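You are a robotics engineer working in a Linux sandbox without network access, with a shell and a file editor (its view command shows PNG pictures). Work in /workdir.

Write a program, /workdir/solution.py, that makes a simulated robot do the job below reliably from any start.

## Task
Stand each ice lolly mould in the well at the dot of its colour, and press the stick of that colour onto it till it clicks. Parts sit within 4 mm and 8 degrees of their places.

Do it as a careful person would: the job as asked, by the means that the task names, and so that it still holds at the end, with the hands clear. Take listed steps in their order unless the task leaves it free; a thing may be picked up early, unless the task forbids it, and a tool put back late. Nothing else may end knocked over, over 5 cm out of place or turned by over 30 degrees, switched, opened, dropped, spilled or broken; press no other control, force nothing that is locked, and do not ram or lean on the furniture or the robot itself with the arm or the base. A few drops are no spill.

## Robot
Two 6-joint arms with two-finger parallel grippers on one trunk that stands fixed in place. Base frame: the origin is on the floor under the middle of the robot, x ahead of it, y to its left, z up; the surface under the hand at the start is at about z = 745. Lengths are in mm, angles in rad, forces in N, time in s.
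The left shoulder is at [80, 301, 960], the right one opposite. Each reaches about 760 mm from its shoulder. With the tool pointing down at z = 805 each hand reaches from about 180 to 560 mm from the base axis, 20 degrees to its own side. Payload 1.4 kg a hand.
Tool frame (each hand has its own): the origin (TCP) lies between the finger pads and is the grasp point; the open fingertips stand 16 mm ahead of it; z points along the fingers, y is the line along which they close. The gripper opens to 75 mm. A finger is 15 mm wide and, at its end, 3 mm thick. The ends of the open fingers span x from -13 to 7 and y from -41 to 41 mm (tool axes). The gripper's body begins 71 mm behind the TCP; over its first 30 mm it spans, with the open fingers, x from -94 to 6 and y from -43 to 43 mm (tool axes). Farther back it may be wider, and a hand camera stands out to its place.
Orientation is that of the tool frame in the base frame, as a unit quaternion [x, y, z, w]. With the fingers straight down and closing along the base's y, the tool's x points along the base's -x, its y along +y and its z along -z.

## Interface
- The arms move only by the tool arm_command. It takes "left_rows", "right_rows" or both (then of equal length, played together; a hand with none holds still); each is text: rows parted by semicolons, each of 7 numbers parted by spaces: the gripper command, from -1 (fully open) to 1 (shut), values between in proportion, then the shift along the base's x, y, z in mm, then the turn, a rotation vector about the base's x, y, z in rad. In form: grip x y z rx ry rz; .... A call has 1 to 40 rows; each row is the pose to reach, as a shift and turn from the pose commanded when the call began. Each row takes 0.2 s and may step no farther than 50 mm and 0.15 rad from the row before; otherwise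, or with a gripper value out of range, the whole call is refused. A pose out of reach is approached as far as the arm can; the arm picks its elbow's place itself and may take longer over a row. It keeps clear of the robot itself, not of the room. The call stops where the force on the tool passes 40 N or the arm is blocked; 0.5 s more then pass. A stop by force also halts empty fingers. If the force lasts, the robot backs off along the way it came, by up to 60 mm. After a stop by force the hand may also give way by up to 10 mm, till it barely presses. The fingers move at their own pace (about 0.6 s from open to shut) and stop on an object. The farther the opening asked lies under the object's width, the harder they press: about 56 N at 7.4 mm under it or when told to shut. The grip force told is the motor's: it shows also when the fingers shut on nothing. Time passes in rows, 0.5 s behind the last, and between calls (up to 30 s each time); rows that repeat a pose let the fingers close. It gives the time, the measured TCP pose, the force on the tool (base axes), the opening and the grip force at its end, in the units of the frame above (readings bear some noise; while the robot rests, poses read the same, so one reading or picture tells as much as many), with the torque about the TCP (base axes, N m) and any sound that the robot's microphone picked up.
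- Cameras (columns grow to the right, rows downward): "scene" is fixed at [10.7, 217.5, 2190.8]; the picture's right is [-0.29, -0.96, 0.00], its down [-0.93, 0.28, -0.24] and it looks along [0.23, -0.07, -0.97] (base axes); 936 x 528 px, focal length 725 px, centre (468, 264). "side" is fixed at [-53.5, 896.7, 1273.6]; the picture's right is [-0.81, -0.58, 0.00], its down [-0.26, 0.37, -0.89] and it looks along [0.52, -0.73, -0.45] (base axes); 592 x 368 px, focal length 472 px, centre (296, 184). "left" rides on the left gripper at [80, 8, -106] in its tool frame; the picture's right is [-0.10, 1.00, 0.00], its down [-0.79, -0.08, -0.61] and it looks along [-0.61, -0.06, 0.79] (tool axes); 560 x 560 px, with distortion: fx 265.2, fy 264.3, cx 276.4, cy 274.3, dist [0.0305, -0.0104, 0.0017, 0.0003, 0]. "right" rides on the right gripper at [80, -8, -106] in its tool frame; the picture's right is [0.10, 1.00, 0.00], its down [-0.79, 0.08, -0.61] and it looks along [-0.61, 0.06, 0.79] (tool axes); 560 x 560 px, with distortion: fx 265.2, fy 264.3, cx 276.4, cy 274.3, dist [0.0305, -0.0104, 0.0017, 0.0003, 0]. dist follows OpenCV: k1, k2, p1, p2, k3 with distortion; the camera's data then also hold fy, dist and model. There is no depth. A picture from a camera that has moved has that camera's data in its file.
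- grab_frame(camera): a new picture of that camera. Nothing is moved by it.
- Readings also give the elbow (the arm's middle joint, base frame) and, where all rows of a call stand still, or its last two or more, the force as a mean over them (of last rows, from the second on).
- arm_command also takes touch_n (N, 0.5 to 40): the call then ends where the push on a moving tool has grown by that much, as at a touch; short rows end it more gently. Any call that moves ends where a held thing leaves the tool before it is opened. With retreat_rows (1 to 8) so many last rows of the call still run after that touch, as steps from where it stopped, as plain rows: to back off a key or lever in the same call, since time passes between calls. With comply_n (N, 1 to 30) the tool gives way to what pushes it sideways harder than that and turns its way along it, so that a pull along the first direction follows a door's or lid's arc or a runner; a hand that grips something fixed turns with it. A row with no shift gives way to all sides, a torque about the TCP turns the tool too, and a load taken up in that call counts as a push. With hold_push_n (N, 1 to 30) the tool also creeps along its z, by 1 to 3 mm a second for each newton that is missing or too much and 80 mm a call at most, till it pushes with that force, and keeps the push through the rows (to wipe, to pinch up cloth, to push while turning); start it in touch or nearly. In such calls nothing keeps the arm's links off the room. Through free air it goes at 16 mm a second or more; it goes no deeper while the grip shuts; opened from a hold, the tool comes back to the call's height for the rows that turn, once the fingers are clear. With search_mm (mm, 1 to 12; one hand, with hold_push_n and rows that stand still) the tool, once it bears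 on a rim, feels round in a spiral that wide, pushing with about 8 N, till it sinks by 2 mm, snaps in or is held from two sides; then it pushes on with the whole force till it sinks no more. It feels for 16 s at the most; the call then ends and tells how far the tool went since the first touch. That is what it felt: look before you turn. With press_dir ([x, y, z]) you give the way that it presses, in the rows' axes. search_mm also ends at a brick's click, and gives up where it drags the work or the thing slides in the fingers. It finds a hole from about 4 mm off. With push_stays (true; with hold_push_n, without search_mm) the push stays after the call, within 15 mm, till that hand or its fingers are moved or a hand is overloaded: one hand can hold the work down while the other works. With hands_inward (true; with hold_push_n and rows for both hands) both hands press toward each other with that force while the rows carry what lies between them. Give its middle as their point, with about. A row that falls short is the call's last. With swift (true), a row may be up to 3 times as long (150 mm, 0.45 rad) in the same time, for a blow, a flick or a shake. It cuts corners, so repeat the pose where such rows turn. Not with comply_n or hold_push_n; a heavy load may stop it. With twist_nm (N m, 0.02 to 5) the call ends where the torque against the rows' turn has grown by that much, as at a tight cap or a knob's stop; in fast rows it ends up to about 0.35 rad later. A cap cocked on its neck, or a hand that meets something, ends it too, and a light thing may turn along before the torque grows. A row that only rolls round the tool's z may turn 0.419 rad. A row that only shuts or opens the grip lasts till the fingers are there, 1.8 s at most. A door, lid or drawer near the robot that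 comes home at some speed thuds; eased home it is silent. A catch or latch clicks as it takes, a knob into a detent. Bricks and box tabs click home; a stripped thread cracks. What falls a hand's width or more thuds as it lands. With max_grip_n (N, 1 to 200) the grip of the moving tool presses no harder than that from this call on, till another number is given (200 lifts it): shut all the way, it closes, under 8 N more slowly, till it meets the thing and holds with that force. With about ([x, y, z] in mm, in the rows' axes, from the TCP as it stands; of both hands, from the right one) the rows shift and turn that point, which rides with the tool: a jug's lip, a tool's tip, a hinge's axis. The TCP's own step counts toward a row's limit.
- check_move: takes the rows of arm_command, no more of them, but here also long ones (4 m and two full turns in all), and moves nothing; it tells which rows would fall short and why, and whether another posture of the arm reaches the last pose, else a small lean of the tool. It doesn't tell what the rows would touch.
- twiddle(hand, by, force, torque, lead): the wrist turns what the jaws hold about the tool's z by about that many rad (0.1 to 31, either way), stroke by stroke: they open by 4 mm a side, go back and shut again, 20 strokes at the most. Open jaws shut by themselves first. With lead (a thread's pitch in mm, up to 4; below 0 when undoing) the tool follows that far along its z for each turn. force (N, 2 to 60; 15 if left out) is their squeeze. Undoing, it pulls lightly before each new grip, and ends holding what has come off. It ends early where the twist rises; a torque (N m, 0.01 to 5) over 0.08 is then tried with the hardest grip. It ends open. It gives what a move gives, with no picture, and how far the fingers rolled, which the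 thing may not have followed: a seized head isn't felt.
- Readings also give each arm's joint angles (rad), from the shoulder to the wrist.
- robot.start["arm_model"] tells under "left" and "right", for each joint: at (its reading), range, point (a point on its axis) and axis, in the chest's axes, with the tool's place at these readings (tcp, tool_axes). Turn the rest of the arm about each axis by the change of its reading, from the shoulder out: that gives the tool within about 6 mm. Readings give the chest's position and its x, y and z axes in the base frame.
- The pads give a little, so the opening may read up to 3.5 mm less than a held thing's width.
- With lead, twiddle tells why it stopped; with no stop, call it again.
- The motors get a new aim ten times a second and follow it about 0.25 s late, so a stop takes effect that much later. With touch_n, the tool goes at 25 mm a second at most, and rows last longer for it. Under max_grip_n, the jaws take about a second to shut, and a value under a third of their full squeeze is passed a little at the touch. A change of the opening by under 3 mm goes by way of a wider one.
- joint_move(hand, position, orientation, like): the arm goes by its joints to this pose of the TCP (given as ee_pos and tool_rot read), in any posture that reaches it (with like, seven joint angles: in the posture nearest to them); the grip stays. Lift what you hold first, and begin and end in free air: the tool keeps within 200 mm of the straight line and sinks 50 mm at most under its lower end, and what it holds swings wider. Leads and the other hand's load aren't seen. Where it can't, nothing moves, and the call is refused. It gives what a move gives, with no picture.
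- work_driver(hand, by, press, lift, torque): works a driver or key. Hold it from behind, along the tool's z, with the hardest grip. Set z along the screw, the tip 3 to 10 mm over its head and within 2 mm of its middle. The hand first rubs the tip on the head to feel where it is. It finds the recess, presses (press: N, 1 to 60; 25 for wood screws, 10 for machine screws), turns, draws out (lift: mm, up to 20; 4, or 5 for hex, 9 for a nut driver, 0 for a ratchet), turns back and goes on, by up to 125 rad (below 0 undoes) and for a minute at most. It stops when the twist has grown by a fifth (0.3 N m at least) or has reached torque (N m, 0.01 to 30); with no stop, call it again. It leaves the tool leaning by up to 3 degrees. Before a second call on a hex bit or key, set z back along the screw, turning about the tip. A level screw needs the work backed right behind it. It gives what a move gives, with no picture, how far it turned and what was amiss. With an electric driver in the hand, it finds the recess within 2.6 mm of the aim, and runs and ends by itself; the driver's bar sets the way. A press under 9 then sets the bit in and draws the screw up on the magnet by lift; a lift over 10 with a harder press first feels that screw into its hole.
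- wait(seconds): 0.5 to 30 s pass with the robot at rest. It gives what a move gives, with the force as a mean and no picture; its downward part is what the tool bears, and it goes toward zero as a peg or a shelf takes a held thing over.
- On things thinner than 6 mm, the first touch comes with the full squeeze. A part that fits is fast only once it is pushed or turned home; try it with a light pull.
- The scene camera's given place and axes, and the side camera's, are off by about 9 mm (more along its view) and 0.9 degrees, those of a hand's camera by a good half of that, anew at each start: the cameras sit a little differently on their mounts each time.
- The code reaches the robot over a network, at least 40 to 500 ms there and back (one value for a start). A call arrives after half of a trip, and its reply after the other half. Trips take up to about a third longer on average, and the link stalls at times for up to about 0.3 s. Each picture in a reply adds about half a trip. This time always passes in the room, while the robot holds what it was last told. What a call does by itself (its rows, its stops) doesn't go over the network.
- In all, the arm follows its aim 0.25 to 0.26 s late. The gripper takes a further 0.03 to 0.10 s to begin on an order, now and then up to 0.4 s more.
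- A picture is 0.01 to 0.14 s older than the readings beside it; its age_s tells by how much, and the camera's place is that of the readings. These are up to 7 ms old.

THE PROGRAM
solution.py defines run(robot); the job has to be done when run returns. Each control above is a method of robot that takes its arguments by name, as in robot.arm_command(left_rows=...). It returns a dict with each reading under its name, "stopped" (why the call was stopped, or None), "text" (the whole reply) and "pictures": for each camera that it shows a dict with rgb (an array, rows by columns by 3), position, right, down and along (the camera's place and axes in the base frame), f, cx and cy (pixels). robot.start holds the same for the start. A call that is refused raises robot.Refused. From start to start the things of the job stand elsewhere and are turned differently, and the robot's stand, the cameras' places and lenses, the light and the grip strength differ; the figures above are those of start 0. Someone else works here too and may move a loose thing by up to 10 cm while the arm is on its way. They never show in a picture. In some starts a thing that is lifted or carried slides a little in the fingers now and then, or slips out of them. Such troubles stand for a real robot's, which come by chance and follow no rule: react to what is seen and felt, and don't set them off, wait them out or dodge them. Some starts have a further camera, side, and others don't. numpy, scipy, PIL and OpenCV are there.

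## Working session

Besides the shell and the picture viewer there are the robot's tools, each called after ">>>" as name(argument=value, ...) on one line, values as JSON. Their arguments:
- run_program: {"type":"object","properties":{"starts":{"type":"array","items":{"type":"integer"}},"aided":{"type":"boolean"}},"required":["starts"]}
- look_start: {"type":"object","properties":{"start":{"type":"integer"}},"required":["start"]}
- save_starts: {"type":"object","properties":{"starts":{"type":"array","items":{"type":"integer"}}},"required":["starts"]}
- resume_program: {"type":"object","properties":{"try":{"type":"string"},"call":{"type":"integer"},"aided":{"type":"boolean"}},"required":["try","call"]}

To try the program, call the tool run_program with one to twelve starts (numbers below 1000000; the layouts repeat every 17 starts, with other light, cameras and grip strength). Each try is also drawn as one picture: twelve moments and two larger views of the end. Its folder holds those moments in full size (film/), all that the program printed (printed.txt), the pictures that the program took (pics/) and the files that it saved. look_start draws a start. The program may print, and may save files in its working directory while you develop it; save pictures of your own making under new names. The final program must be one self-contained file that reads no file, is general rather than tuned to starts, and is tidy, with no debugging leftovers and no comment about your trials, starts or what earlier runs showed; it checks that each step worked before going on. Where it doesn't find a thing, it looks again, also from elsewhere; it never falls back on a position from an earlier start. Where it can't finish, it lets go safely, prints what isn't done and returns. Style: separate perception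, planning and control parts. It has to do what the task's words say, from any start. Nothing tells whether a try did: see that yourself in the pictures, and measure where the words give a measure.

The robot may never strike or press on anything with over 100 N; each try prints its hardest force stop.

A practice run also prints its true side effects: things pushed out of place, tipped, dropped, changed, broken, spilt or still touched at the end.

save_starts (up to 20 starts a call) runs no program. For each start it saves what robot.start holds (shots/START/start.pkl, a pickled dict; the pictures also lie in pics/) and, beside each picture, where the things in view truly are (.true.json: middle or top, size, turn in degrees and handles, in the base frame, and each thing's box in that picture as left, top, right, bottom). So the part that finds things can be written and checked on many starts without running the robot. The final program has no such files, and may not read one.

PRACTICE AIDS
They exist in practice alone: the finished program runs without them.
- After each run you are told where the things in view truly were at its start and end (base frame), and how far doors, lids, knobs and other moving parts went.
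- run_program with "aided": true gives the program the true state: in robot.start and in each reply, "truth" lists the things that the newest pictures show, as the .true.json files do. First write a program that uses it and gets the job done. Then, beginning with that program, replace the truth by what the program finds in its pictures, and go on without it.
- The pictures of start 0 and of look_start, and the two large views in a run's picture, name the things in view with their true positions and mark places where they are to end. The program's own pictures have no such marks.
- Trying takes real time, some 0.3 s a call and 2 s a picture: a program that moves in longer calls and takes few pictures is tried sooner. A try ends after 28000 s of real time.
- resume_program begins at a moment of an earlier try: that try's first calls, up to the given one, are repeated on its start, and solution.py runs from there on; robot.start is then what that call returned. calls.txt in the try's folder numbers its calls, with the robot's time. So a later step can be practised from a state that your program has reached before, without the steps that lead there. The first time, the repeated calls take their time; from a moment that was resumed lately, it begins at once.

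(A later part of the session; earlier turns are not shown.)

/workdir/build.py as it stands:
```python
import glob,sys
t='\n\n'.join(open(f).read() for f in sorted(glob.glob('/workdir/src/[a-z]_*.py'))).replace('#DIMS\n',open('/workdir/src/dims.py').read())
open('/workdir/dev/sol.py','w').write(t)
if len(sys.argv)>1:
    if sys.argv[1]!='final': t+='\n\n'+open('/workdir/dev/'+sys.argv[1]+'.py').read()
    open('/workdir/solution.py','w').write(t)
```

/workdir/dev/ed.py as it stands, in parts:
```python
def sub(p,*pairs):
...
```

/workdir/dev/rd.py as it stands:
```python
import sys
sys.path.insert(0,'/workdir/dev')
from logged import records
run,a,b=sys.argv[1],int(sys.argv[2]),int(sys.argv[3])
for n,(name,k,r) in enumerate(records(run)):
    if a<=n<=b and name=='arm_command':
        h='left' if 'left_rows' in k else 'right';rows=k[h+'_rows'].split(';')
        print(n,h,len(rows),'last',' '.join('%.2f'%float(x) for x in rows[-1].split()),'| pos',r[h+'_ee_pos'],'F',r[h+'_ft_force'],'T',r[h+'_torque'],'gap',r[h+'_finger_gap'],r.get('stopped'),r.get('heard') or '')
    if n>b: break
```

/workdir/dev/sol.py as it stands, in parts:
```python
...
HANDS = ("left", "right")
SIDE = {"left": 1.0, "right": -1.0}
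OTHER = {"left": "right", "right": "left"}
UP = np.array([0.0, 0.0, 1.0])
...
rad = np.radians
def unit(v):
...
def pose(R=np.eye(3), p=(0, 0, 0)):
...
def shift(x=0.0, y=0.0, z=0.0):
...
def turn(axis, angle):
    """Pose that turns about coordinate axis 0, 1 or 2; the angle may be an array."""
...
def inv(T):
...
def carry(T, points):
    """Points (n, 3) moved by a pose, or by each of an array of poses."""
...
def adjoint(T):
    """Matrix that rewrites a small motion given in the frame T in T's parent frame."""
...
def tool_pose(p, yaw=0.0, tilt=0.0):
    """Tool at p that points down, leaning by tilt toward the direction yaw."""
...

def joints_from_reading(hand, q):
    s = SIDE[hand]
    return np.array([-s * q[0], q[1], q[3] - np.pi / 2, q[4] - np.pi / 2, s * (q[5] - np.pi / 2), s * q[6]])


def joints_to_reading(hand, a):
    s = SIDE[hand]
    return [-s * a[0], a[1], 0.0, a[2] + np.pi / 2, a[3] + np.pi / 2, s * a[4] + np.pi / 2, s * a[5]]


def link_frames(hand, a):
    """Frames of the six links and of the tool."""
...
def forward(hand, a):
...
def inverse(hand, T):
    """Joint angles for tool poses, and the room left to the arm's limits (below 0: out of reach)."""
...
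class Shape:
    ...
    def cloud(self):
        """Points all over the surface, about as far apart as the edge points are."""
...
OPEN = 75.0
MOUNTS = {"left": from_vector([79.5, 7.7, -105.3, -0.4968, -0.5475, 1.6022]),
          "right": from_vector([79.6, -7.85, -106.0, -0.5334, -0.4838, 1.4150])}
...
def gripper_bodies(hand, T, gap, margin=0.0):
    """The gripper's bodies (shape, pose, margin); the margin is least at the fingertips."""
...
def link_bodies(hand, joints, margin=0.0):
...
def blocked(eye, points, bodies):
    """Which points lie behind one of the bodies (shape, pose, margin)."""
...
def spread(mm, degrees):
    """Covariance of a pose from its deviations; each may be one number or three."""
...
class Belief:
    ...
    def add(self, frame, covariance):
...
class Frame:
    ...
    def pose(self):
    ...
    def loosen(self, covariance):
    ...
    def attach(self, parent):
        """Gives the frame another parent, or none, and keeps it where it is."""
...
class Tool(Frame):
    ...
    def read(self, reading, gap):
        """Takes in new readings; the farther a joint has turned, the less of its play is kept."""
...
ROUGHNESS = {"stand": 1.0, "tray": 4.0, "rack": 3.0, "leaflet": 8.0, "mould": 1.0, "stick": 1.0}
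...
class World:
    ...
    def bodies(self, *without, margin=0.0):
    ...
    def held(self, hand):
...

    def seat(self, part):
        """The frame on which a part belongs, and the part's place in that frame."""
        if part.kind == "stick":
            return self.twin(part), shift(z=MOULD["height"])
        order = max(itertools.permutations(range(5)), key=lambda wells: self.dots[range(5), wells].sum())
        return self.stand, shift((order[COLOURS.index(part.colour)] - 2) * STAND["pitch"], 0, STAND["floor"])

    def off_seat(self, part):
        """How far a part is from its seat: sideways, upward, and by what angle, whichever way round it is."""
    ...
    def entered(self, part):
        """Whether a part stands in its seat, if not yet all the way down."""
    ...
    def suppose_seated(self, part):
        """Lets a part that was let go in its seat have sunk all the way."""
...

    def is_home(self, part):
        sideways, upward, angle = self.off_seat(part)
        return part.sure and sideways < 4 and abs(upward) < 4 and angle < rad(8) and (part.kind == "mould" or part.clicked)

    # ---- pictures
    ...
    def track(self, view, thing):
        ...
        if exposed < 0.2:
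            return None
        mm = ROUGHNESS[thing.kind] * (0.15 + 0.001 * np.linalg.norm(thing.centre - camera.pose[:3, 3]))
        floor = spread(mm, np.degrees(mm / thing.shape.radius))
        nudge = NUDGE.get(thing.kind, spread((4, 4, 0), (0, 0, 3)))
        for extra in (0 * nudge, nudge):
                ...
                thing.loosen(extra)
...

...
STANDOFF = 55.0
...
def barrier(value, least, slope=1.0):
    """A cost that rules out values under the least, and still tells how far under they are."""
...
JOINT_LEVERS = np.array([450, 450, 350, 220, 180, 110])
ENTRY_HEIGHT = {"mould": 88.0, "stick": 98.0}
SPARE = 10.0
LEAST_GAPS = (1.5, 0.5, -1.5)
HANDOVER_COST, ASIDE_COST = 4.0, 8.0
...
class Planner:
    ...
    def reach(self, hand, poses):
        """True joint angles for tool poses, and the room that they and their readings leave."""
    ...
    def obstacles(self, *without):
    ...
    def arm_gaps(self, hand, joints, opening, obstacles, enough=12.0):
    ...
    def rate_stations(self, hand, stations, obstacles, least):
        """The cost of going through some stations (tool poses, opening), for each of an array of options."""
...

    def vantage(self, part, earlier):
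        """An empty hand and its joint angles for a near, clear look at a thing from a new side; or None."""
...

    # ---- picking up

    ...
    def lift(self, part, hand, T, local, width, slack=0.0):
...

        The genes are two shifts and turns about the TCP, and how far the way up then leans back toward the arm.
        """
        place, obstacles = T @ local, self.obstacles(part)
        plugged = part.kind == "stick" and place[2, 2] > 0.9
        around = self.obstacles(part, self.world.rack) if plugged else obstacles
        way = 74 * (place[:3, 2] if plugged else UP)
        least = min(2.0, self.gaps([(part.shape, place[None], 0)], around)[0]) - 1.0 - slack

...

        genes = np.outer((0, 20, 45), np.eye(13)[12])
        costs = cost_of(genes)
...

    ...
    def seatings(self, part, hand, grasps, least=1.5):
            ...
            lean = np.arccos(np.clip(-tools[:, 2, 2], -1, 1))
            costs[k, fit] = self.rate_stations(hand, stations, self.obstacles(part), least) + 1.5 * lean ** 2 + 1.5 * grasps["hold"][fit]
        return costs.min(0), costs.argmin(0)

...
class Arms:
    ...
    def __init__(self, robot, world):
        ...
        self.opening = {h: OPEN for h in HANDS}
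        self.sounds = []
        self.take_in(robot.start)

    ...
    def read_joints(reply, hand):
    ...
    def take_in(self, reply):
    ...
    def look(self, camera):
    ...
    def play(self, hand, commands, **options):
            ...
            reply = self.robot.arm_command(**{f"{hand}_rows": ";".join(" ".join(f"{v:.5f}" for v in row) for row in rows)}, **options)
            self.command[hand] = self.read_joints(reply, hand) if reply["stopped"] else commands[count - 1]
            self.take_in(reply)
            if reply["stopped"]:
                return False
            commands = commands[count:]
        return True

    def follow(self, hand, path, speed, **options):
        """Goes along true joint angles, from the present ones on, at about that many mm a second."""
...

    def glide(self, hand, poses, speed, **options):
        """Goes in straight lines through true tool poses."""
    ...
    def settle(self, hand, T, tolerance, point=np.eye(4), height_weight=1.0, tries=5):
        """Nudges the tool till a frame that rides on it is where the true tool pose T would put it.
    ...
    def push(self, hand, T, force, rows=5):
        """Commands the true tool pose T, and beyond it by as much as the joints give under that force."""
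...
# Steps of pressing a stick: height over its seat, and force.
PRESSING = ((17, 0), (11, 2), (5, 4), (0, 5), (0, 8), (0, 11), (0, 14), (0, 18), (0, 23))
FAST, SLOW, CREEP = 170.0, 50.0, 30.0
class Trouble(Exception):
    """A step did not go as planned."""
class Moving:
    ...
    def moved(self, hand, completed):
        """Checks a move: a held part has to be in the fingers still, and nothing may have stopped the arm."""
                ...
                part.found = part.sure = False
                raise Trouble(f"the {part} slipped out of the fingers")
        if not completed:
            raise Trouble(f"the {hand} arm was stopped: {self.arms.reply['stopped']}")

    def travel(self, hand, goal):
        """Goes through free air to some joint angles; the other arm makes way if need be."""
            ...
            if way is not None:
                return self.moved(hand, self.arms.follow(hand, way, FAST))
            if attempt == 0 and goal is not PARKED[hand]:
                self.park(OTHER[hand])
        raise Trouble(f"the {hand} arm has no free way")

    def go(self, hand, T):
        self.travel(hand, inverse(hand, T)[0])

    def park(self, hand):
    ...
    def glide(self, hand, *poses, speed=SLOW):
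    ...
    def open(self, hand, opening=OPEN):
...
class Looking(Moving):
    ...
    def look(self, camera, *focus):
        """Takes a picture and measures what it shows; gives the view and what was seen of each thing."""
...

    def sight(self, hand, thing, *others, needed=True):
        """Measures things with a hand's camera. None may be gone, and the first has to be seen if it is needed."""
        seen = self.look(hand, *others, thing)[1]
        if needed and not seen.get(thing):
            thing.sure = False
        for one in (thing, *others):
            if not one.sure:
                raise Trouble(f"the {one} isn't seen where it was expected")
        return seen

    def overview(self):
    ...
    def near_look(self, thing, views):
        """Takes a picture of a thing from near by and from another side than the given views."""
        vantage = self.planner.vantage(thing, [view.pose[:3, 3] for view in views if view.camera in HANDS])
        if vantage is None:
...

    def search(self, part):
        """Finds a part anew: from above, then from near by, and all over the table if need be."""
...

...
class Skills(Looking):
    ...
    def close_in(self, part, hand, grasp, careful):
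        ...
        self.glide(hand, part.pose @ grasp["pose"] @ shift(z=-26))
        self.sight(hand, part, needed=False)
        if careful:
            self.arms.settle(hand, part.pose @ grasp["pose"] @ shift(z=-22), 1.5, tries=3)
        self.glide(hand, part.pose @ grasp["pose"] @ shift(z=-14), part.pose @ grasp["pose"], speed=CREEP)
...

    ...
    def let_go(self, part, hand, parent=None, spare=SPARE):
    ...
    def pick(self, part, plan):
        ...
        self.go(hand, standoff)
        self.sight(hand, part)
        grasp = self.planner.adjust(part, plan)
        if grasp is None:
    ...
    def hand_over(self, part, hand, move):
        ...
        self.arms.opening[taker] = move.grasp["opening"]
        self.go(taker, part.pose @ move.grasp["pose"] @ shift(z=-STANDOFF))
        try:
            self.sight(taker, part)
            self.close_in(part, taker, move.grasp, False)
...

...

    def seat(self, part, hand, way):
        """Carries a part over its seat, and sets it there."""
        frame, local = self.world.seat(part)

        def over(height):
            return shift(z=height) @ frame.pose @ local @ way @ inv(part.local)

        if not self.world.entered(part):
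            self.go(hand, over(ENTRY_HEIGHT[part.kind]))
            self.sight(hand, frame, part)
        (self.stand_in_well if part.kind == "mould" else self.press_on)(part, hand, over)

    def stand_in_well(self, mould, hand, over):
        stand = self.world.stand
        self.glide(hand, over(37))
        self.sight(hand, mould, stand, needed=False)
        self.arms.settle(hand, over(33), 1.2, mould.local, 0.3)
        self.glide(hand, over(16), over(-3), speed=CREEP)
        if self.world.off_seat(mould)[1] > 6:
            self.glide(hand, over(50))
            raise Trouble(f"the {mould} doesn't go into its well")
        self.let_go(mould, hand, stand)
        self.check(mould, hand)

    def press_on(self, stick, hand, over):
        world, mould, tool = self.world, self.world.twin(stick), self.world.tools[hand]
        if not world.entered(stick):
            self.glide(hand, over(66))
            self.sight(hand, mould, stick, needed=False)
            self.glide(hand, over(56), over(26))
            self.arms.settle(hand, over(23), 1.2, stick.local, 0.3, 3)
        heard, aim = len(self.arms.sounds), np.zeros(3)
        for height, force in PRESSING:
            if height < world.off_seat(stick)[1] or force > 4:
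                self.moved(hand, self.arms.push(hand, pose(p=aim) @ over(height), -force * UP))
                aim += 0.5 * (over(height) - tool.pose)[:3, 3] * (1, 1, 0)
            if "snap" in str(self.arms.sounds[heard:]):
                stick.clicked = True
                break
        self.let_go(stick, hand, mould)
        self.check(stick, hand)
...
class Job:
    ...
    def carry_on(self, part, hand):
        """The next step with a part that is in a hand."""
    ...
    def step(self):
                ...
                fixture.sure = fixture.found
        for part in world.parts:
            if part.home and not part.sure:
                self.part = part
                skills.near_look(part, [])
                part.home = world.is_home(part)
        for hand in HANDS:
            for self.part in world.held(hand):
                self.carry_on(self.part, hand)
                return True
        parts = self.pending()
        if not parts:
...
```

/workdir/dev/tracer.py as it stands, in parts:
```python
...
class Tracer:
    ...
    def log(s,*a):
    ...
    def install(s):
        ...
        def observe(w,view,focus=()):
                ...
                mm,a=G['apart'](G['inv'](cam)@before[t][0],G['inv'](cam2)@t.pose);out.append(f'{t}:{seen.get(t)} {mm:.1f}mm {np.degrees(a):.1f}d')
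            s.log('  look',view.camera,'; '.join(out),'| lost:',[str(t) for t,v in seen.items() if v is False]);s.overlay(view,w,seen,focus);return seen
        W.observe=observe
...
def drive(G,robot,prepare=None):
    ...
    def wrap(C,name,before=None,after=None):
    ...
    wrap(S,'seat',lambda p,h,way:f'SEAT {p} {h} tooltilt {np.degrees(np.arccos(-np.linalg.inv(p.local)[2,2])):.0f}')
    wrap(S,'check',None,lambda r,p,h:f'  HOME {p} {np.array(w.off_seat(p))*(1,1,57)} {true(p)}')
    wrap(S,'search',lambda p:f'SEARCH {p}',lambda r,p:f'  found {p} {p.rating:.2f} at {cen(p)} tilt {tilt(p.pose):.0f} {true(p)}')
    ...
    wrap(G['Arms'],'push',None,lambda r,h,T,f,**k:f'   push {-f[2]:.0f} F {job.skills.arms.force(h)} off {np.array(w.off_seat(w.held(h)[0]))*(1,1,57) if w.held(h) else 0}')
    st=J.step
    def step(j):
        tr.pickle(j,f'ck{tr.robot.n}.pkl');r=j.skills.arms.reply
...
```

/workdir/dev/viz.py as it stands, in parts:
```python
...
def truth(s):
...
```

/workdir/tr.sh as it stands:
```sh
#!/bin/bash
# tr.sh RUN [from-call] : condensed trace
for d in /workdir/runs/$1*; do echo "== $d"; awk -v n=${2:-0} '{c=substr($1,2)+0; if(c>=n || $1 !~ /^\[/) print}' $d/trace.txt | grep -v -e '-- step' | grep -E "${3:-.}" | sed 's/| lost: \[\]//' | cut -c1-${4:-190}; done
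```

```bash
cd /workdir; cat dev/ed.py; cat > /tmp/e1.py <<'E'
import sys
sys.path.insert(0,'/workdir/dev')
from ed import sub
# ---- control: rows that fall short
sub('h_control',
'''        self.sounds = []
''','''        self.sounds, self.adrift = [], set()
''',
'''            self.command[hand] = self.read_joints(reply, hand) if reply["stopped"] else commands[count - 1]
            self.take_in(reply)
            if reply["stopped"]:
                return False
''','''            short = "out of reach" in reply["text"]
            self.command[hand] = self.read_joints(reply, hand) if reply["stopped"] or short else commands[count - 1]
            self.take_in(reply)
            if short:
                self.adrift.add(hand)
            if reply["stopped"] or short:
                return False
''',
'''    def follow(self, hand, path''','''    def anchor(self, hand):
        """After a move that fell short, makes sure of the pose that the rows count from. Needs free air."""
        if hand in self.adrift:
            self.adrift.remove(hand)
            T = forward(hand, self.command[hand])
            self.take_in(self.robot.joint_move(hand=hand, position=T[:3, 3].tolist(), orientation=Rotation.from_matrix(T[:3, :3]).as_quat().tolist(),
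                                               like=self.reply[f"{hand}_joint angles"]))

    def follow(self, hand, path''')
sub('a_geometry',
'''def joints_from_reading(hand, q):
    s = SIDE[hand]
    return np.array([-s * q[0], q[1], q[3] - np.pi / 2, q[4] - np.pi / 2, s * (q[5] - np.pi / 2), s * q[6]])


def joints_to_reading(hand, a):
    s = SIDE[hand]
    return [-s * a[0], a[1], 0.0, a[2] + np.pi / 2, a[3] + np.pi / 2, s * a[4] + np.pi / 2, s * a[5]]


''','')
# ---- world
sub('e_world',
'''    def is_home(self, part):
        sideways, upward, angle = self.off_seat(part)
        return part.sure and sideways < 4 and abs(upward) < 4 and angle < rad(8) and (part.kind == "mould" or part.clicked)
''','''    def review(self, part):
        """Notes whether a part that no hand holds is home; if so, it rides on its seat from now on."""
        sideways, upward, angle = self.off_seat(part)
        part.home = part.sure and sideways < 4 and abs(upward) < 4 and angle < rad(8) and (part.kind == "mould" or part.clicked)
        parent = self.seat(part)[0] if part.home else None
        if part.parent is not parent:
            part.attach(parent)
        return part.home

    def let_slide(self, part, mm, degrees):
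        """Allows for a held part having slid and turned between the pads."""
        A = adjoint(inv(part.local))
        part.loosen(A @ spread(mm * np.array([1, 0.2, 1]), degrees * np.array([0.2, 1, 0.2])) @ A.T)
''',
'''        mm = ROUGHNESS[thing.kind] * (0.15 + 0.001 * np.linalg.norm(thing.centre - camera.pose[:3, 3]))
        floor = spread(mm, np.degrees(mm / thing.shape.radius))
''','''        ray = np.append((thing.centre - camera.pose[:3, 3]) @ thing.pose[:3, :3], np.zeros(3))
        mm = ROUGHNESS[thing.kind] * (0.15 + 0.001 * np.linalg.norm(ray))
        floor = spread(mm, np.degrees(mm / thing.shape.radius)) + np.outer(ray, ray) * (0.5 / thing.shape.radius) ** 2
''')
# ---- planner
s=open('/workdir/src/g_planner.py').read()
a=s.index('    def vantage(');b=s.index('    # ---- picking up')
s=s[:a]+'''    def vantage(self, thing, eyes, goal=None):
        """An empty hand and its joint angles for a near, clear look at a thing, square to the looks from some eyes; or None.

        A held thing is looked at where it will be once its tool has got to the goal.
        """
        world, best = self.world, (np.inf, None)
        points = carry(thing.pose if goal is None else goal @ thing.local, thing.shape.cloud[::len(thing.shape.cloud) // 50])
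        centre = (points.min(0) + points.max(0)) / 2
        yaw, tilt, roll, distance = (self.random.uniform(a, b, 1500) for a, b in ((-2.4, 2.4), (0, 1.3), (-1.2, 1.2), (190, 400)))
        sights = tool_pose((0, 0, 0), yaw, tilt) @ turn(2, roll)
        tools = pose(p=centre - (distance + thing.shape.radius - 50)[:, None] * sights[:, :3, 2]) @ sights @ turn(1, 0.27) @ shift(-80, 0, 106)
        alike = sum((sights[:, :3, 2] @ unit(centre - eye)) ** 2 for eye in eyes)
        for hand in (h for h in HANDS if not world.held(h)):
            other = world.tools[OTHER[hand]]
            stations = [other.pose] if goal is None else [other.pose, goal @ shift(z=-STANDOFF), shift(z=-40) @ goal, goal]
            arms = [gripper_bodies(other.hand, T, other.gap, 10) + link_bodies(other.hand, inverse(other.hand, T)[0], 10) for T in stations]
            joints, room = self.reach(hand, tools)
            travel = np.linalg.norm((joints - world.tools[hand].joints) * JOINT_LEVERS, axis=1)
            costs = np.where(room > 0.1, distance / 100 + 3 * alike + travel / 1200, np.inf)
            order = np.argsort(costs)[:min(150, np.isfinite(costs).sum())]
            if len(order):
                order = order[self.arm_gaps(hand, joints[order], OPEN, self.obstacles() + sum(arms, []), 25.0) > 22]
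            screens = world.bodies(thing) + [(shape, T, 2) for shape, T, _ in arms[-1]]
            for k in order[:50]:
                cost = costs[k] + 4 * blocked((tools[k] @ MOUNTS[hand])[:3, 3], points, screens).mean()
                best = min(best, (cost, (hand, joints[k])), key=lambda option: option[0])
        return best[1]

'''+s[b:]
open('/workdir/src/g_planner.py','w').write(s)
sub('g_planner',
'''        plugged = part.kind == "stick" and place[2, 2] > 0.9
        around = self.obstacles(part, self.world.rack) if plugged else obstacles
        way = 74''','''        axis = carry(place, np.outer(np.linspace(part.shape.low[2] + 8, part.shape.centre[2], 30), UP))
        around = [(shape, U, margin) for shape, U, margin in obstacles if place[2, 2] < 0.9 or shape.distance(carry(inv(U), axis)).min() > 0.5]
        plugged = len(around) < len(obstacles)
        way = 74''',
'''        genes = np.outer((0, 20, 45), np.eye(13)[12])''','''        genes = np.outer((0,) if plugged else (0, 20, 45), np.eye(13)[12])''',
'''        The genes are two shifts and turns about the TCP, and how far the way up then leans back toward the arm.
''','''        The genes are two shifts and turns about the TCP, and how far the way up then leans back toward the arm.
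        A part that is plugged into something goes straight out.
''',
'''            costs[k, fit] = self.rate_stations(hand, stations, self.obstacles(part), least) + 1.5 * lean ** 2 + 1.5 * grasps["hold"][fit]
''','''            costs[k, fit] = (self.rate_stations(hand, stations, self.obstacles(part), least) + 1.5 * grasps["hold"][fit]
                             + 3 * (lean / MOST_LEAN[part.kind]) ** 2 + barrier(MOST_LEAN[part.kind] + 0.1 * (1.5 - least) - lean, 0))
''',
'''SPARE = 10.0
''','''MOST_LEAN = {"mould": 1.3, "stick": 0.8}
SPARE = 10.0
''')
# ---- skills
sub('i_skills',
'''                raise Trouble(f"the {part} slipped out of the fingers")
        if not completed:
            raise Trouble(f"the {hand} arm was stopped: {self.arms.reply['stopped']}")
''','''                raise Trouble(f"the {part} slipped out of the fingers")
            self.world.let_slide(part, 0.5, 0.8)
        if not completed:
            raise Trouble(f"the {hand} arm was stopped: {self.arms.reply['stopped'] or 'out of reach'}")
''',
'''                return self.moved(hand, self.arms.follow(hand, way, FAST))
''','''                self.moved(hand, self.arms.follow(hand, way, FAST))
                return self.arms.anchor(hand)
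''',
'''    def go(self, hand, T):
        self.travel''','''    def go(self, hand, T, alone=True):
        """Goes to a tool pose; to work there alone, the other arm is parked first."""
        if alone:
            self.park(OTHER[hand])
        self.travel''',
'''    def sight(self, hand, thing, *others, needed=True):
        """Measures things with a hand's camera. None may be gone, and the first has to be seen if it is needed."""
        seen = self.look(hand, *others, thing)[1]
        if needed and not seen.get(thing):
            thing.sure = False
        for one in (thing, *others):
            if not one.sure:
                raise Trouble(f"the {one} isn't seen where it was expected")
        return seen
''','''    def sight(self, cameras, *things, needed=True):
        """Measures things with some cameras. None may be gone; if it is needed, one of the cameras has to show each."""
        results = [self.look(camera, *things)[1] for camera in cameras]
        for thing in things:
            if needed and not any(seen.get(thing) for seen in results):
                thing.sure = False
        for thing in things:
            if not thing.sure:
                raise Trouble(f"the {thing} isn't seen where it was expected")
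''',
'''[view.pose[:3, 3] for view in views if view.camera in HANDS])''','''[view.pose[:3, 3] for view in views if view.camera in HANDS][-2:])''',
'''    def search(self, part):''','''    def confirm(self, thing):
        """Looks from near by, from one side after the other, till it is clear whether a thing is where it is thought to be."""
        views, result = [], None
        while result is None and len(views) < 3:
            view, seen = self.near_look(thing, views)
            views, result = views + [view], seen[thing]
        thing.sure = bool(result)

    def search(self, part):''',
'''        self.sight(hand, part, needed=False)
        if careful:
            self.arms.settle''','''        self.sight([hand], part, needed=False)
        if careful:
            self.arms.settle''',
'''            self.sight(hand, part, needed=False)
        if apart''','''            self.sight([hand], part, needed=False)
        if apart''',
'''        self.sight(hand, part)
        grasp =''','''        self.sight([hand], part)
        grasp =''',
'''        self.go(taker, part.pose @ move.grasp["pose"] @ shift(z=-STANDOFF))
        try:
            self.sight(taker, part)''','''        self.go(taker, part.pose @ move.grasp["pose"] @ shift(z=-STANDOFF), alone=False)
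        try:
            self.sight([taker], part)''',
'''        self.sight(hand, part, needed=False)
        self.glide(hand, move.place''','''        self.sight([hand], part, needed=False)
        self.glide(hand, move.place''')
s=open('/workdir/src/i_skills.py').read()
a=s.index('    def seat(')
s=s[:a]+'''    def seat(self, part, hand, way):
        """Carries a part over its seat and sets it there, while the other hand's camera watches from the side."""
        world = self.world
        frame, local = world.seat(part)
        cameras = [hand]

        def over(height):
            return shift(z=height) @ frame.pose @ local @ way @ inv(part.local)

        def measure(needed=False):
            world.let_slide(part, 2, 2.5)
            self.sight(cameras, frame, part, needed=needed)

        if not world.entered(part):
            self.go(hand, over(ENTRY_HEIGHT[part.kind]))
        vantage = self.planner.vantage(part, [(over(35) @ MOUNTS[hand])[:3, 3]], over(35))
        if vantage:
            self.arms.opening[vantage[0]] = OPEN
            self.travel(*vantage)
            cameras.append(vantage[0])
        measure(needed=True)
        (self.stand_in_well if part.kind == "mould" else self.press_on)(part, hand, over, measure)
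        self.let_go(part, hand, frame)
        self.check(part, cameras)

    def stand_in_well(self, mould, hand, over, measure):
        """Lowers a mould into its well; where its foot lands on the rim, it is raised and aimed anew."""
        for _ in range(6):
            if not self.world.entered(mould):
                self.glide(hand, over(35))
                measure()
                self.arms.settle(hand, over(31), 1.2, mould.local, 0.3, 4)
                self.glide(hand, over(14), speed=CREEP)
            if self.world.off_seat(mould)[1] < 21:
                self.glide(hand, over(-3), speed=CREEP)
                if self.world.off_seat(mould)[1] < 6:
                    return
                break
        self.glide(hand, over(50))
        raise Trouble(f"the {mould} doesn't go into its well")

    def press_on(self, stick, hand, over, measure):
        """Lowers a stick's blade into its mould, and presses harder step by step till it clicks."""
        world, tool = self.world, self.world.tools[hand]
        if not world.entered(stick):
            self.glide(hand, over(64), over(36))
            measure()
            self.arms.settle(hand, over(31), 1.2, stick.local, 0.3, 3)
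        heard, aim = len(self.arms.sounds), np.zeros(3)
        for height, force in PRESSING:
            if height < world.off_seat(stick)[1] or force > 4:
                self.moved(hand, self.arms.push(hand, pose(p=aim) @ over(height), -force * UP))
                aim += 0.5 * (over(height) - tool.pose)[:3, 3] * (1, 1, 0)
            if "snap" in str(self.arms.sounds[heard:]):
                stick.clicked = True
                break

    def check(self, part, cameras):
        """Looks whether a part that was let go sits on its seat."""
        self.world.suppose_seated(part)
        if not any([self.look(camera, self.world.seat(part)[0], part)[1][part] for camera in cameras]):
            self.confirm(part)
        if not self.world.review(part):
            raise Trouble(f"the {part} doesn't sit right")
'''
s=s.replace('PRESSING = ((17, 0), (11, 2), (5, 4), (0, 5), (0, 8),','PRESSING = ((20, 0), (14, 2), (8, 5), (0, 6), (0, 8),')
open('/workdir/src/i_skills.py','w').write(s)
sub('j_job',
'''        for part in world.parts:
            if part.home and not part.sure:
                self.part = part
                skills.near_look(part, [])
                part.home = world.is_home(part)
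        for hand in HANDS:
            for self.part in world.held(hand):
                self.carry_on(self.part, hand)
                return True
''','''        for self.part in [part for part in world.parts if part.home and not part.sure]:
            skills.confirm(self.part)
            world.review(self.part)
        for hand in HANDS:
            for self.part in world.held(hand):
                self.carry_on(self.part, hand)
                return True
        for part in world.parts:
            world.review(part)
''')
E
python3 /tmp/e1.py && python3 build.py && python3 -c "
import sys;sys.path.insert(0,'dev');import sol"; grep -n "joints_from_reading\|joints_to_reading\|is_home" -r src dev/*.py | grep -v sol.py
```

```text
def sub(p,*pairs):
    p='/workdir/src/'+p;s=open(p).read()
    for a,b in zip(pairs[::2],pairs[1::2]):
        assert s.count(a)==1,(s.count(a),a)
        s=s.replace(a,b)
    open(p,'w').write(s)
src/e_world.py:95:    def is_home(self, part):
src/i_skills.py:303:        part.home = self.world.is_home(part)
src/a_geometry.py:112:def joints_from_reading(hand, q):
src/a_geometry.py:117:def joints_to_reading(hand, a):
src/j_job.py:72:                part.home = world.is_home(part)
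dev/t8.py:10:        a0=inverse(h,read_pose(last,h))[0];a=inverse(h,read_pose(r,h))[0];q=joints_from_reading(h,r[h+'_joint angles'])
dev/w_fric.py:6:    def rd(): return (joints_from_reading(h,arms.reply[h+'_joint angles'])+arms.read_joints(arms.reply,h))/2Traceback (most recent call last):
  File "/tmp/e1.py", line 5, in <module>
    sub('h_control',
    ~~~^^^^^^^^^^^^^
    '''        self.sounds = []
    ^^^^^^^^^^^^^^^^^^^^^^^^^^^
    ...<21 lines>...
    
    
        def follow(self, hand, path''')
        ^^^^^^^^^^^^^^^^^^^^^^^^^^^^^^^
  File "/workdir/dev/ed.py", line 2, in sub
    p='/workdir/src/'+p;s=open(p).read()
                          ~~~~^^^
FileNotFoundError: [Errno 2] No such file or directory: '/workdir/src/h_control'
```

```bash
cd /workdir; sed -i "s|p='/workdir/src/'+p;|p='/workdir/src/'+p.replace('.py','')+'.py';|" dev/ed.py; python3 /tmp/e1.py && python3 build.py && python3 -c "
import sys;sys.path.insert(0,'dev');import sol"; grep -n "is_home" -r src
python3 - <<'E'
s=open('/workdir/dev/tracer.py').read()
s=s.replace("""wrap(S,'check',None,lambda r,p,h:""","""wrap(P,'vantage',None,lambda r,*a:'  vantage '+(str(r[0])+str((G['forward'](*r)@G['MOUNTS'][r[0]])[:3,3]) if r else 'None'))
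    wrap(S,'check',None,lambda r,p,h:""")
s=s.replace("""            s.log('  look',view.camera""","""            if len(focus)==2 and focus[1].parent in w.tools.values():
                T={t['name'].replace(' lolly',''):t for t in s.robot.truth.values()};a,b=T.get(str(focus[0]).replace('stand','white stand')),T.get(str(focus[1]))
                c=lambda t:G['carry'](t.pose,np.array([[0,0,{'stick':-9.,'mould':36,'stand':18}[t.kind]]]))[0]
                if a and b: out.append('relerr %s'%(c(focus[1])-c(focus[0])-np.subtract(b['centre'],a['centre'])))
            s.log('  look',view.camera""")
s=s.replace("""    st=J.step
""","""    gl=S.glide
    def glide(o,h,*p,**k):
        gl(o,h,*p,**k)
        for q in w.held(h):
            if w.off_seat(q)[0]<8: tr.log(f'   glide F {job.skills.arms.force(h)} off {np.array(w.off_seat(q))*(1,1,57)}')
    S.glide=glide
    st=J.step
""")
open('/workdir/dev/tracer.py','w').write(s)
E
echo "{6:'bg',1:'r',7:'b',3:'ry'}" > dev/only; python3 build.py w_only
```

```text
(no output)
```

>>> run_program(starts=[6,1,7,3], aided=true)

```text
start 6: the program ran to its end; ended at 753 s after 339 calls; force stops 0; side effects: none; picture: runs/020_start6/film.png
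truly, at the start (base frame, mm): white lolly stand middle [506.0, 244.0, 763.0], turned -44.0 degrees; red lolly mould middle [553.0, 552.0, 785.0], turned -76.0 degrees; orange lolly mould middle [472.0, 694.0, 781.0], turned -151.0 degrees; yellow lolly mould middle [540.0, 412.0, 785.0], turned 21.0 degrees; green lolly mould middle [441.0, 427.0, 785.0], turned -45.0 degrees; blue lolly mould middle [461.0, 485.0, 785.0], turned -93.0 degrees; red lolly stick middle [423.0, -27.0, 766.0], turned -140.0 degrees; orange lolly stick middle [560.0, -110.0, 802.0], turned 24.0 degrees; yellow lolly stick middle [491.0, -106.0, 770.0], turned -118.0 degrees; green lolly stick middle [427.0, 52.0, 764.0], turned 40.0 degrees; blue lolly stick middle [589.0, 19.0, 766.0], turned 30.0 degrees; teal tray middle [511.0, 485.0, 751.0], turned -90.0 degrees; grey tray middle [511.0, -25.0, 775.0], turned -90.0 degrees
truly, at the end (base frame, mm): white lolly stand middle [506.0, 244.0, 763.0], turned -44.0 degrees; red lolly mould middle [553.0, 552.0, 785.0], turned -76.0 degrees; orange lolly mould middle [472.0, 694.0, 781.0], turned -151.0 degrees; yellow lolly mould middle [540.0, 412.0, 785.0], turned 21.0 degrees; green lolly mould middle [539.0, 212.0, 791.0], turned -45.0 degrees; blue lolly mould middle [573.0, 180.0, 791.0], turned -43.0 degrees; red lolly stick middle [423.0, -27.0, 766.0], turned -140.0 degrees; orange lolly stick middle [560.0, -110.0, 802.0], turned 24.0 degrees; yellow lolly stick middle [491.0, -106.0, 770.0], turned -118.0 degrees; green lolly stick middle [539.0, 213.0, 819.0], turned -45.0 degrees; blue lolly stick middle [573.0, 180.0, 818.0], turned 139.0 degrees; teal tray middle [511.0, 485.0, 751.0], turned -90.0 degrees
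Trouble: the fingers have missed the green stick
Trouble: the green mould isn't seen where it was expected
Trouble: there is no near look at the green mould
Trouble: there is no near look at the green mould
Trouble: the green mould isn't seen where it was expected
Trouble: the green mould isn't seen where it was expected
Trouble: the green mould isn't seen where it was expected
Trouble: the blue stick isn't seen where it was expected
Trouble: the blue stick isn't seen where it was expected
Trouble: the blue mould isn't seen where it was expected
Trouble: the blue mould isn't seen where it was expected
Trouble: the blue mould isn't seen where it was expected
Not done: red mould, orange mould, yellow mould, red stick, orange stick, yellow stick

start 1: the program ran to its end; ended at 265 s after 117 calls; force stops 0; side effects: none; picture: runs/020_start1/film.png
truly, at the start (base frame, mm): white lolly stand middle [513.0, 223.0, 763.0], turned -50.0 degrees; red lolly mould middle [537.0, 520.0, 785.0], turned 178.0 degrees; orange lolly mould middle [432.0, 657.0, 781.0], turned 13.0 degrees; yellow lolly mould middle [577.0, 429.0, 785.0], turned 79.0 degrees; green lolly mould middle [435.0, 431.0, 785.0], turned -136.0 degrees; blue lolly mould middle [364.0, 524.0, 781.0], turned -33.0 degrees; red lolly stick middle [420.0, -50.0, 764.0], turned 1.0 degrees; orange lolly stick middle [588.0, -83.0, 766.0], turned -61.0 degrees; yellow lolly stick middle [587.0, -149.0, 762.0], turned 176.0 degrees; green lolly stick middle [420.0, 36.0, 766.0], turned 124.0 degrees; blue lolly stick middle [561.0, 0.0, 802.0], turned -90.0 degrees; teal tray middle [516.0, 468.0, 751.0], turned -89.0 degrees; grey tray middle [511.0, -25.0, 775.0], turned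 -90.0 degrees
truly, at the end (base frame, mm): white lolly stand middle [513.0, 223.0, 763.0], turned -50.0 degrees; red lolly mould middle [454.0, 293.0, 791.0], turned 131.0 degrees; orange lolly mould middle [432.0, 657.0, 781.0], turned 13.0 degrees; yellow lolly mould middle [577.0, 429.0, 785.0], turned 79.0 degrees; green lolly mould middle [435.0, 431.0, 785.0], turned -136.0 degrees; blue lolly mould middle [364.0, 524.0, 781.0], turned -33.0 degrees; red lolly stick middle [454.0, 293.0, 818.0], turned -49.0 degrees; orange lolly stick middle [588.0, -83.0, 766.0], turned -61.0 degrees; yellow lolly stick middle [587.0, -149.0, 762.0], turned 176.0 degrees; green lolly stick middle [420.0, 36.0, 766.0], turned 124.0 degrees; blue lolly stick middle [561.0, 0.0, 802.0], turned -90.0 degrees; teal tray middle [516.0, 468.0, 751.0], turned -89.0 degrees
Not done: orange mould, yellow mould, green mould, blue mould, orange stick, yellow stick, green stick, blue stick

start 7: the program ran to its end; ended at 284 s after 122 calls; force stops 0; side effects: none; picture: runs/020_start7/film.png
truly, at the start (base frame, mm): white lolly stand middle [484.0, 257.0, 763.0], turned -35.0 degrees; red lolly mould middle [562.0, 581.0, 785.0], turned -126.0 degrees; orange lolly mould middle [487.0, 586.0, 785.0], turned -166.0 degrees; yellow lolly mould middle [561.0, 506.0, 785.0], turned -88.0 degrees; green lolly mould middle [461.0, 478.0, 785.0], turned -81.0 degrees; blue lolly mould middle [360.0, 608.0, 781.0], turned -164.0 degrees; red lolly stick middle [372.0, 86.0, 762.0], turned -85.0 degrees; orange lolly stick middle [718.0, -156.0, 762.0], turned -70.0 degrees; yellow lolly stick middle [508.0, -99.0, 758.0], turned -105.0 degrees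; green lolly stick middle [426.0, 83.0, 764.0], turned -86.0 degrees; blue lolly stick middle [601.0, 105.0, 769.0], turned 107.0 degrees; teal tray middle [511.0, 535.0, 751.0], turned -90.0 degrees
truly, at the end (base frame, mm): white lolly stand middle [484.0, 257.0, 763.0], turned -35.0 degrees; red lolly mould middle [562.0, 581.0, 785.0], turned -126.0 degrees; orange lolly mould middle [487.0, 586.0, 785.0], turned -166.0 degrees; yellow lolly mould middle [561.0, 506.0, 785.0], turned -88.0 degrees; green lolly mould middle [461.0, 478.0, 785.0], turned -81.0 degrees; blue lolly mould middle [560.0, 205.0, 791.0], turned -33.0 degrees; red lolly stick middle [372.0, 86.0, 762.0], turned -85.0 degrees; orange lolly stick middle [718.0, -156.0, 762.0], turned -70.0 degrees; yellow lolly stick middle [508.0, -99.0, 758.0], turned -105.0 degrees; green lolly stick middle [426.0, 83.0, 764.0], turned -86.0 degrees; blue lolly stick middle [560.0, 205.0, 819.0], turned 147.0 degrees; teal tray middle [511.0, 535.0, 751.0], turned -90.0 degrees
Not done: red mould, orange mould, yellow mould, green mould, red stick, orange stick, yellow stick, green stick

start 3: the program ran to its end; ended at 361 s after 177 calls; force stops 0; side effects: none; picture: runs/020_start3/film.png
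truly, at the start (base frame, mm): white lolly stand middle [486.0, 231.0, 763.0], turned 177.0 degrees; red lolly mould middle [574.0, 509.0, 785.0], turned 177.0 degrees; orange lolly mould middle [334.0, 498.0, 781.0], turned -107.0 degrees; yellow lolly mould middle [565.0, 452.0, 785.0], turned 169.0 degrees; green lolly mould middle [436.0, 372.0, 785.0], turned 55.0 degrees; blue lolly mould middle [481.0, 441.0, 785.0], turned -97.0 degrees; red lolly stick middle [459.0, -84.0, 802.0], turned -95.0 degrees; orange lolly stick middle [602.0, -92.0, 766.0], turned 40.0 degrees; yellow lolly stick middle [412.0, -110.0, 766.0], turned -172.0 degrees; green lolly stick middle [575.0, 119.0, 762.0], turned 34.0 degrees; blue lolly stick middle [555.0, 23.0, 762.0], turned -160.0 degrees; teal tray middle [511.0, 435.0, 751.0], turned -90.0 degrees; grey tray middle [508.0, -88.0, 775.0], turned -94.0 degrees; ice lolly leaflet middle [744.0, 180.0, 878.0], turned -90.0 degrees
truly, at the end (base frame, mm): white lolly stand middle [486.0, 231.0, 763.0], turned 177.0 degrees; red lolly mould middle [578.0, 227.0, 791.0], turned 178.0 degrees; orange lolly mould middle [334.0, 498.0, 781.0], turned -107.0 degrees; yellow lolly mould middle [486.0, 231.0, 791.0], turned -1.0 degrees; green lolly mould middle [436.0, 372.0, 785.0], turned 55.0 degrees; blue lolly mould middle [481.0, 441.0, 785.0], turned -97.0 degrees; red lolly stick middle [578.0, 227.0, 819.0], turned -3.0 degrees; orange lolly stick middle [602.0, -92.0, 766.0], turned 40.0 degrees; yellow lolly stick middle [485.0, 230.0, 819.0], turned 180.0 degrees; green lolly stick middle [575.0, 119.0, 762.0], turned 34.0 degrees; blue lolly stick middle [555.0, 23.0, 762.0], turned -160.0 degrees; teal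 tray middle [511.0, 435.0, 751.0], turned -90.0 degrees
Not done: orange mould, green mould, blue mould, orange stick, green stick, blue stick
```

```bash
cd /workdir; ./tr.sh 020_start6 22 . 200 | cut -c1-180 | grep -v "adjusted\|push [0-6] " | head -150
```

```text
== /workdir/runs/020_start6
[22 t52 r110] SURVEY rm1.13 om1.20 ym1.16 gm1.14 bm1.18 rs1.11 os1.21 ys1.15 gs1.16 bs1.17[]
[22 t52 r118] PICK green mould left h0 ah2 mis1/1 sp17 c0.8 total 1.0 least 1.5 tooltilt 18 at [448. 426. 788.] tilt 0 true [441.0, 427.0, 785.0] tilt 0
[24 t81 r139]   look left green mould:True 2.4mm 0.7d 
[26 t84 r142]   look left green mould:True 2.4mm 0.8d 
[30 t90 r148]   settle 2.2->1.7 in 3
[31 t91 r150]   took gap 25.1 of 27.0 F [ 1.   0.8 -0.2]
[33 t94 r157]   look left green mould:True 1.2mm 6.0d 
[33 t94 r157] SEAT green mould left tooltilt 20
[34 t98 r161]   vantage right[641.8 -31.8 945.2]
[37 t107 r177]   look left stand:True 2.5mm 0.3d; green mould:True 0.7mm 1.2d; relerr [1.3 1.  0.5] 
[38 t107 r182]   look right stand:True 2.6mm 0.7d; green mould:True 3.3mm 1.0d; relerr [0.3 0.  0.9] 
[39 t110 r185]    glide F [ 0.8 -0.3 -0.1] off [ 1.4 36.6  0.2]
[40 t110 r187]   look left stand:True 0.7mm 0.1d; green mould:True 0.3mm 1.2d; relerr [ 0.8 -0.1  1.2] 
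[41 t110 r189]   look right stand:True 0.5mm 0.1d; green mould:True 1.0mm 0.7d; relerr [1.1 0.  0.6] 
[45 t116 r196]   settle 5.0->1.2 in 4
[46 t118 r198]    glide F [-0.6 -0.3 -0.1] off [ 1.9 15.3  0.4]
[47 t120 r201]    glide F [0.3 0.3 1.3] off [0.5 1.7 0.1]
[50 t123 r206]   look left stand:True 0.5mm 0.1d; green mould:True 1.3mm 1.2d 
[51 t123 r208]   look right stand:True 1.4mm 0.1d; green mould:True 1.9mm 0.6d 
[51 t123 r208]   HOME green mould [0.3 1.1 1.3] true [539.0, 212.0, 791.0] tilt 0
[51 t123 r210] PICK blue mould left h0 ah5 mis0/0 sp18 c2.0 total 2.9 least 1.5 tooltilt 35 at [470. 485. 784.] tilt 1 true [461.0, 485.0, 785.0] tilt 0
[55 t140 r225]   look left blue mould:True 0.7mm 0.9d 
[57 t142 r229]   look left blue mould:True 0.5mm 0.3d 
[60 t146 r231]   settle 4.6->0.7 in 3
[62 t148 r234]   look left blue mould:True 0.8mm 0.3d 
[66 t154 r238]   settle 2.0->2.4 in 4
[67 t155 r240]   took gap 25.5 of 27.0 F [-0.4  0.4  0.4]
[68 t155 r242]   look left blue mould:True 1.3mm 1.8d 
[70 t159 r249]   look left blue mould:True 0.6mm 0.4d 
[70 t159 r249] SEAT blue mould left tooltilt 32
[71 t164 r256]   vantage right[ 475.5 -157.2  971.2]
[74 t172 r270]   look left stand:True 1.6mm 0.1d; blue mould:True 0.5mm 1.0d; relerr [3.2 1.5 0.6] 
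[75 t172 r273]   look right stand:True 5.8mm 0.3d; blue mould:True 5.1mm 0.7d; relerr [2.6 1.2 0.7] 
[76 t176 r277]    glide F [-0.1 -0.8 -0.6] off [ 0.5 38.   0.4]
[77 t176 r279]   look left stand:True 0.8mm 0.1d; blue mould:True 0.1mm 0.4d; relerr [ 2.8  2.1 -0.5] 
[78 t176 r281]   look right stand:True 0.6mm 0.0d; blue mould:True 0.3mm 0.5d; relerr [ 2.3  1.9 -0.4] 
[82 t181 r289]   settle 6.7->2.9 in 4
[83 t183 r292]    glide F [0.7 0.2 0.3] off [ 0.1 14.9  0.3]
[84 t185 r294]    glide F [-2.1  0.9  1.8] off [1.5 0.4 0.3]
[87 t189 r300]   look left stand:True 0.3mm 0.0d; blue mould:True 0.4mm 2.3d 
[88 t189 r301]   look right stand:True 1.0mm 0.1d; blue mould:True 0.9mm 0.3d 
[88 t189 r302]   HOME blue mould [0.9 0.1 2.4] true [573.0, 181.0, 791.0] tilt 0
[88 t189 r309] PICK green stick right h5 ah12 mis20/-17 sp19 c10.6 total 11.7 least 1.5 tooltilt 33 at [437.  49. 765.] tilt 91 true [427.0, 52.0, 764.0] tilt 91
[91 t206 r325]   look right green stick:True 2.7mm 1.4d 
[94 t209 r330]   look right green stick:True 1.0mm 0.4d 
[96 t212 r333]   settle 5.3->1.4 in 2
[98 t214 r336]   look right green stick:True 0.9mm 0.6d 
[98 t214 r337]   settle 0.7->0.9 in 0
[101 t219 r341] TROUBLE the fingers have missed the green stick
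[101 t219 r341] SEARCH green stick
[103 t225 r347]   look scene  | lost: ['blue mould', 'green stick']
[104 t225 r349]   look side  
[104 t225 r351]   vantage left[357.8 180.  873.7]
[108 t236 r361]   look left green stick:True 3.4mm 2.9d 
[108 t236 r364]   vantage left[294.2 -34.9 877. ]
[110 t244 r373]   look left green stick:True 1.0mm 0.8d 
[110 t244 r376]   found green stick 1.15 at [435.  45. 773.] tilt 93 true [428.0, 48.0, 772.0] tilt 94
[110 t244 r376]   vantage left[393.3 161.1 861.4]
[112 t252 r383]   look left blue mould:True 1.8mm 0.4d 
[112 t252 r387] PICK green stick left h0 ah7 mis2/7 sp18 c5.6 total 6.3 least 1.5 tooltilt 56 at [435.  45. 773.] tilt 93 true [428.0, 48.0, 772.0] tilt 94
[114 t260 r395]   look left green stick:True 2.0mm 1.0d 
[116 t263 r398]   look left green stick:True 1.2mm 0.5d 
[117 t265 r400]   settle 4.7->0.6 in 1
[119 t267 r402]   look left green stick:True 0.7mm 0.4d | lost: ['rack']
[120 t268 r404]   settle 3.4->1.7 in 1
[121 t269 r405]   took gap 11.1 of 10.6 F [ 0.5 -0.6  0. ]
[122 t269 r406]   look left green stick:None 0.0mm 0.0d | lost: ['rack']
[123 t269 r408]   find_held 1.17
[125 t276 r420]   look left green stick:True 0.2mm 3.5d 
[127 t282 r431]   look scene  | lost: ['blue mould']
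[128 t282 r434]   look side  
[128 t282 r434]   vantage right[583.6  26.1 907.6]
[132 t293 r450]   look right blue mould:True 1.8mm 0.5d 
[132 t293 r450] SEAT green stick left tooltilt 49
[136 t312 r478]   vantage None
[137 t312 r480]   look left green mould:None 1.6mm 0.2d; green stick:True 0.7mm 0.5d; relerr [ 0.3  0.4 -1.3] 
[137 t312 r480] TROUBLE the green mould isn't seen where it was expected
[137 t312 r480]   vantage None
[137 t312 r480] TROUBLE there is no near look at the green mould
[137 t312 r480]   vantage None
[137 t312 r480] TROUBLE there is no near look at the green mould
[137 t312 r480]   vantage right[303.9 -45.4 905.9]
[139 t318 r491]   look right green mould:True 4.4mm 0.4d | lost: ['green stick']
[139 t318 r491] EXAMINE green stick
[140 t318 r493]   find_held 1.19
[140 t318 r493]   examined 1.19
[140 t318 r493] SEAT green stick left tooltilt 47
[142 t326 r503]   vantage None
[143 t326 r505]   look left green mould:None 0.7mm 0.1d; green stick:True 0.2mm 0.2d; relerr [ 0.2  1.1 -2. ] 
[143 t326 r505] TROUBLE the green mould isn't seen where it was expected
[143 t326 r505]   vantage right[350.3 -74.1 927.6]
[145 t332 r514]   look right green mould:True 2.4mm 0.2d 
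[145 t332 r514] SEAT green stick left tooltilt 47
[146 t338 r520]   vantage None
[147 t338 r523]   look left green mould:None 0.2mm 0.0d; green stick:True 0.3mm 0.2d; relerr [ 0.7  0.7 -2. ] 
[147 t338 r523] TROUBLE the green mould isn't seen where it was expected
[147 t338 r523]   vantage right[ 482.3 -117.8  908.3]
[150 t348 r537]   look right green mould:True 1.3mm 0.1d 
[150 t348 r537] SEAT green stick left tooltilt 47
[152 t357 r549]   vantage None
[153 t357 r551]   look left green mould:None 0.2mm 0.0d; green stick:True 0.8mm 0.2d; relerr [ 0.3  0.8 -0.2] 
[153 t357 r551] TROUBLE the green mould isn't seen where it was expected
[153 t357 r551]   vantage right[352.7 -67.7 895.3]
[155 t364 r561]   look right green mould:True 0.8mm 0.1d 
[155 t364 r562] HANDOVER green stick from left h4 ah6 mis0/-0 sp20 c0.5 cost 10.2
[159 t380 r589]   look right green stick:True 5.4mm 6.8d 
[161 t382 r594]   look right green stick:True 1.7mm 0.4d 
[163 t386 r599]   settle 2.4->1.4 in 1
[164 t387 r601]   took gap 2.5 of 3.6 F [0.1 0.7 0.3]
[169 t397 r621]   look right green stick:True 0.9mm 3.6d 
[169 t397 r621] HANDOVER green stick from right h0 ah6 mis0/-0 sp20 c1.9 cost 6.3
[172 t406 r640]   look left green stick:True 5.4mm 0.9d 
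[174 t408 r645]   look left green stick:True 0.8mm 0.7d 
[176 t411 r651]   settle 3.0->1.8 in 1
[177 t412 r653]   took gap 11.1 of 10.6 F [-1.1 -0.6  0.8]
[181 t421 r670]   look left green stick:True 2.5mm 0.4d 
[181 t421 r671] SEAT green stick left tooltilt 31
[182 t426 r680]   vantage right[ 594.8  -90.2 1009.5]
[185 t436 r698]   look left green mould:True 1.3mm 0.1d; green stick:True 0.5mm 1.2d; relerr [ 1.3  1.3 -0.5] 
[186 t436 r701]   look right green mould:True 2.7mm 0.4d; green stick:True 3.7mm 0.4d; relerr [-0.2  0.2  0.6] 
[187 t439 r705]    glide F [-0.2 -1.   0.5] off [ 1.2 34.4  0.2]
[188 t439 r707]   look left green mould:True 0.2mm 0.1d; green stick:True 1.0mm 0.7d; relerr [ 0.5 -0.3 -0.1] 
[189 t439 r710]   look right green mould:True 0.2mm 0.1d; green stick:True 1.0mm 0.4d; relerr [-0.1 -0.8  0.2] 
[190 t441 r712]   settle 3.5->1.0 in 1
[191 t442 r715]    push -0 F [ 1.3 -0.4  3.6] off [ 1.5 24.9  0.2]
[195 t449 r727]    push 8 F [-0.9  0.3  8.5] off [0.9 3.7 0.4]
[196 t451 r731]   !! None snap
[196 t451 r731]    push 11 F [-0.2 -0.6  9.7] off [ 1.4 -0.9  0.2]
[200 t455 r751]   look left green mould:True 0.3mm 0.1d; green stick:True 0.5mm 0.5d 
[201 t455 r753]   look right green mould:True 0.7mm 0.1d; green stick:True 0.8mm 0.4d 
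[201 t455 r754]   HOME green stick [0.2 0.2 0.5] true [540.0, 212.0, 819.0] tilt 0
[201 t455 r755] PICK blue stick left h5 ah8 mis25/7 sp24 c14.3 total 15.0 least 1.5 tooltilt 34 at [597.  15. 765.] tilt 106 true [590.0, 19.0, 766.0] tilt 106
[205 t469 r767]   look left blue stick:True 3.2mm 0.3d 
[207 t471 r771]   look left blue stick:True 2.0mm 0.2d 
[210 t475 r775]   settle 2.8->3.4 in 3
[212 t477 r779]   look left blue stick:True 1.7mm 0.2d 
[212 t477 r779]   settle 1.2->1.3 in 0
[213 t479 r780]   took gap 9.6 of 11.9 F [-0.4 -0.2 -0.3]
[214 t479 r782]   look left blue stick:True 4.1mm 20.3d 
[216 t484 r792]   look left blue stick:True 3.9mm 11.5d 
[216 t484 r792] LAY blue stick at [324.6 125.4 760.7]
[218 t490 r802]   look left blue stick:True 0.4mm 0.9d 
[222 t496 r809]   look left blue stick:True 1.0mm 2.1d 
[222 t496 r811] PICK blue stick right h5 ah4 mis1/0 sp13 c7.6 total 8.0 least 1.5 tooltilt 11 at [331. 123. 764.] tilt 106 true [323.0, 123.0, 762.0] tilt 106
[227 t512 r828]   look right blue stick:True 2.8mm 1.2d 
[229 t515 r831]   look right blue stick:True 0.6mm 0.4d 
[232 t519 r835]   settle 3.3->2.0 in 3
[234 t520 r838]   look right blue stick:True 0.3mm 0.6d 
[237 t524 r841]   settle 2.7->1.7 in 3
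```

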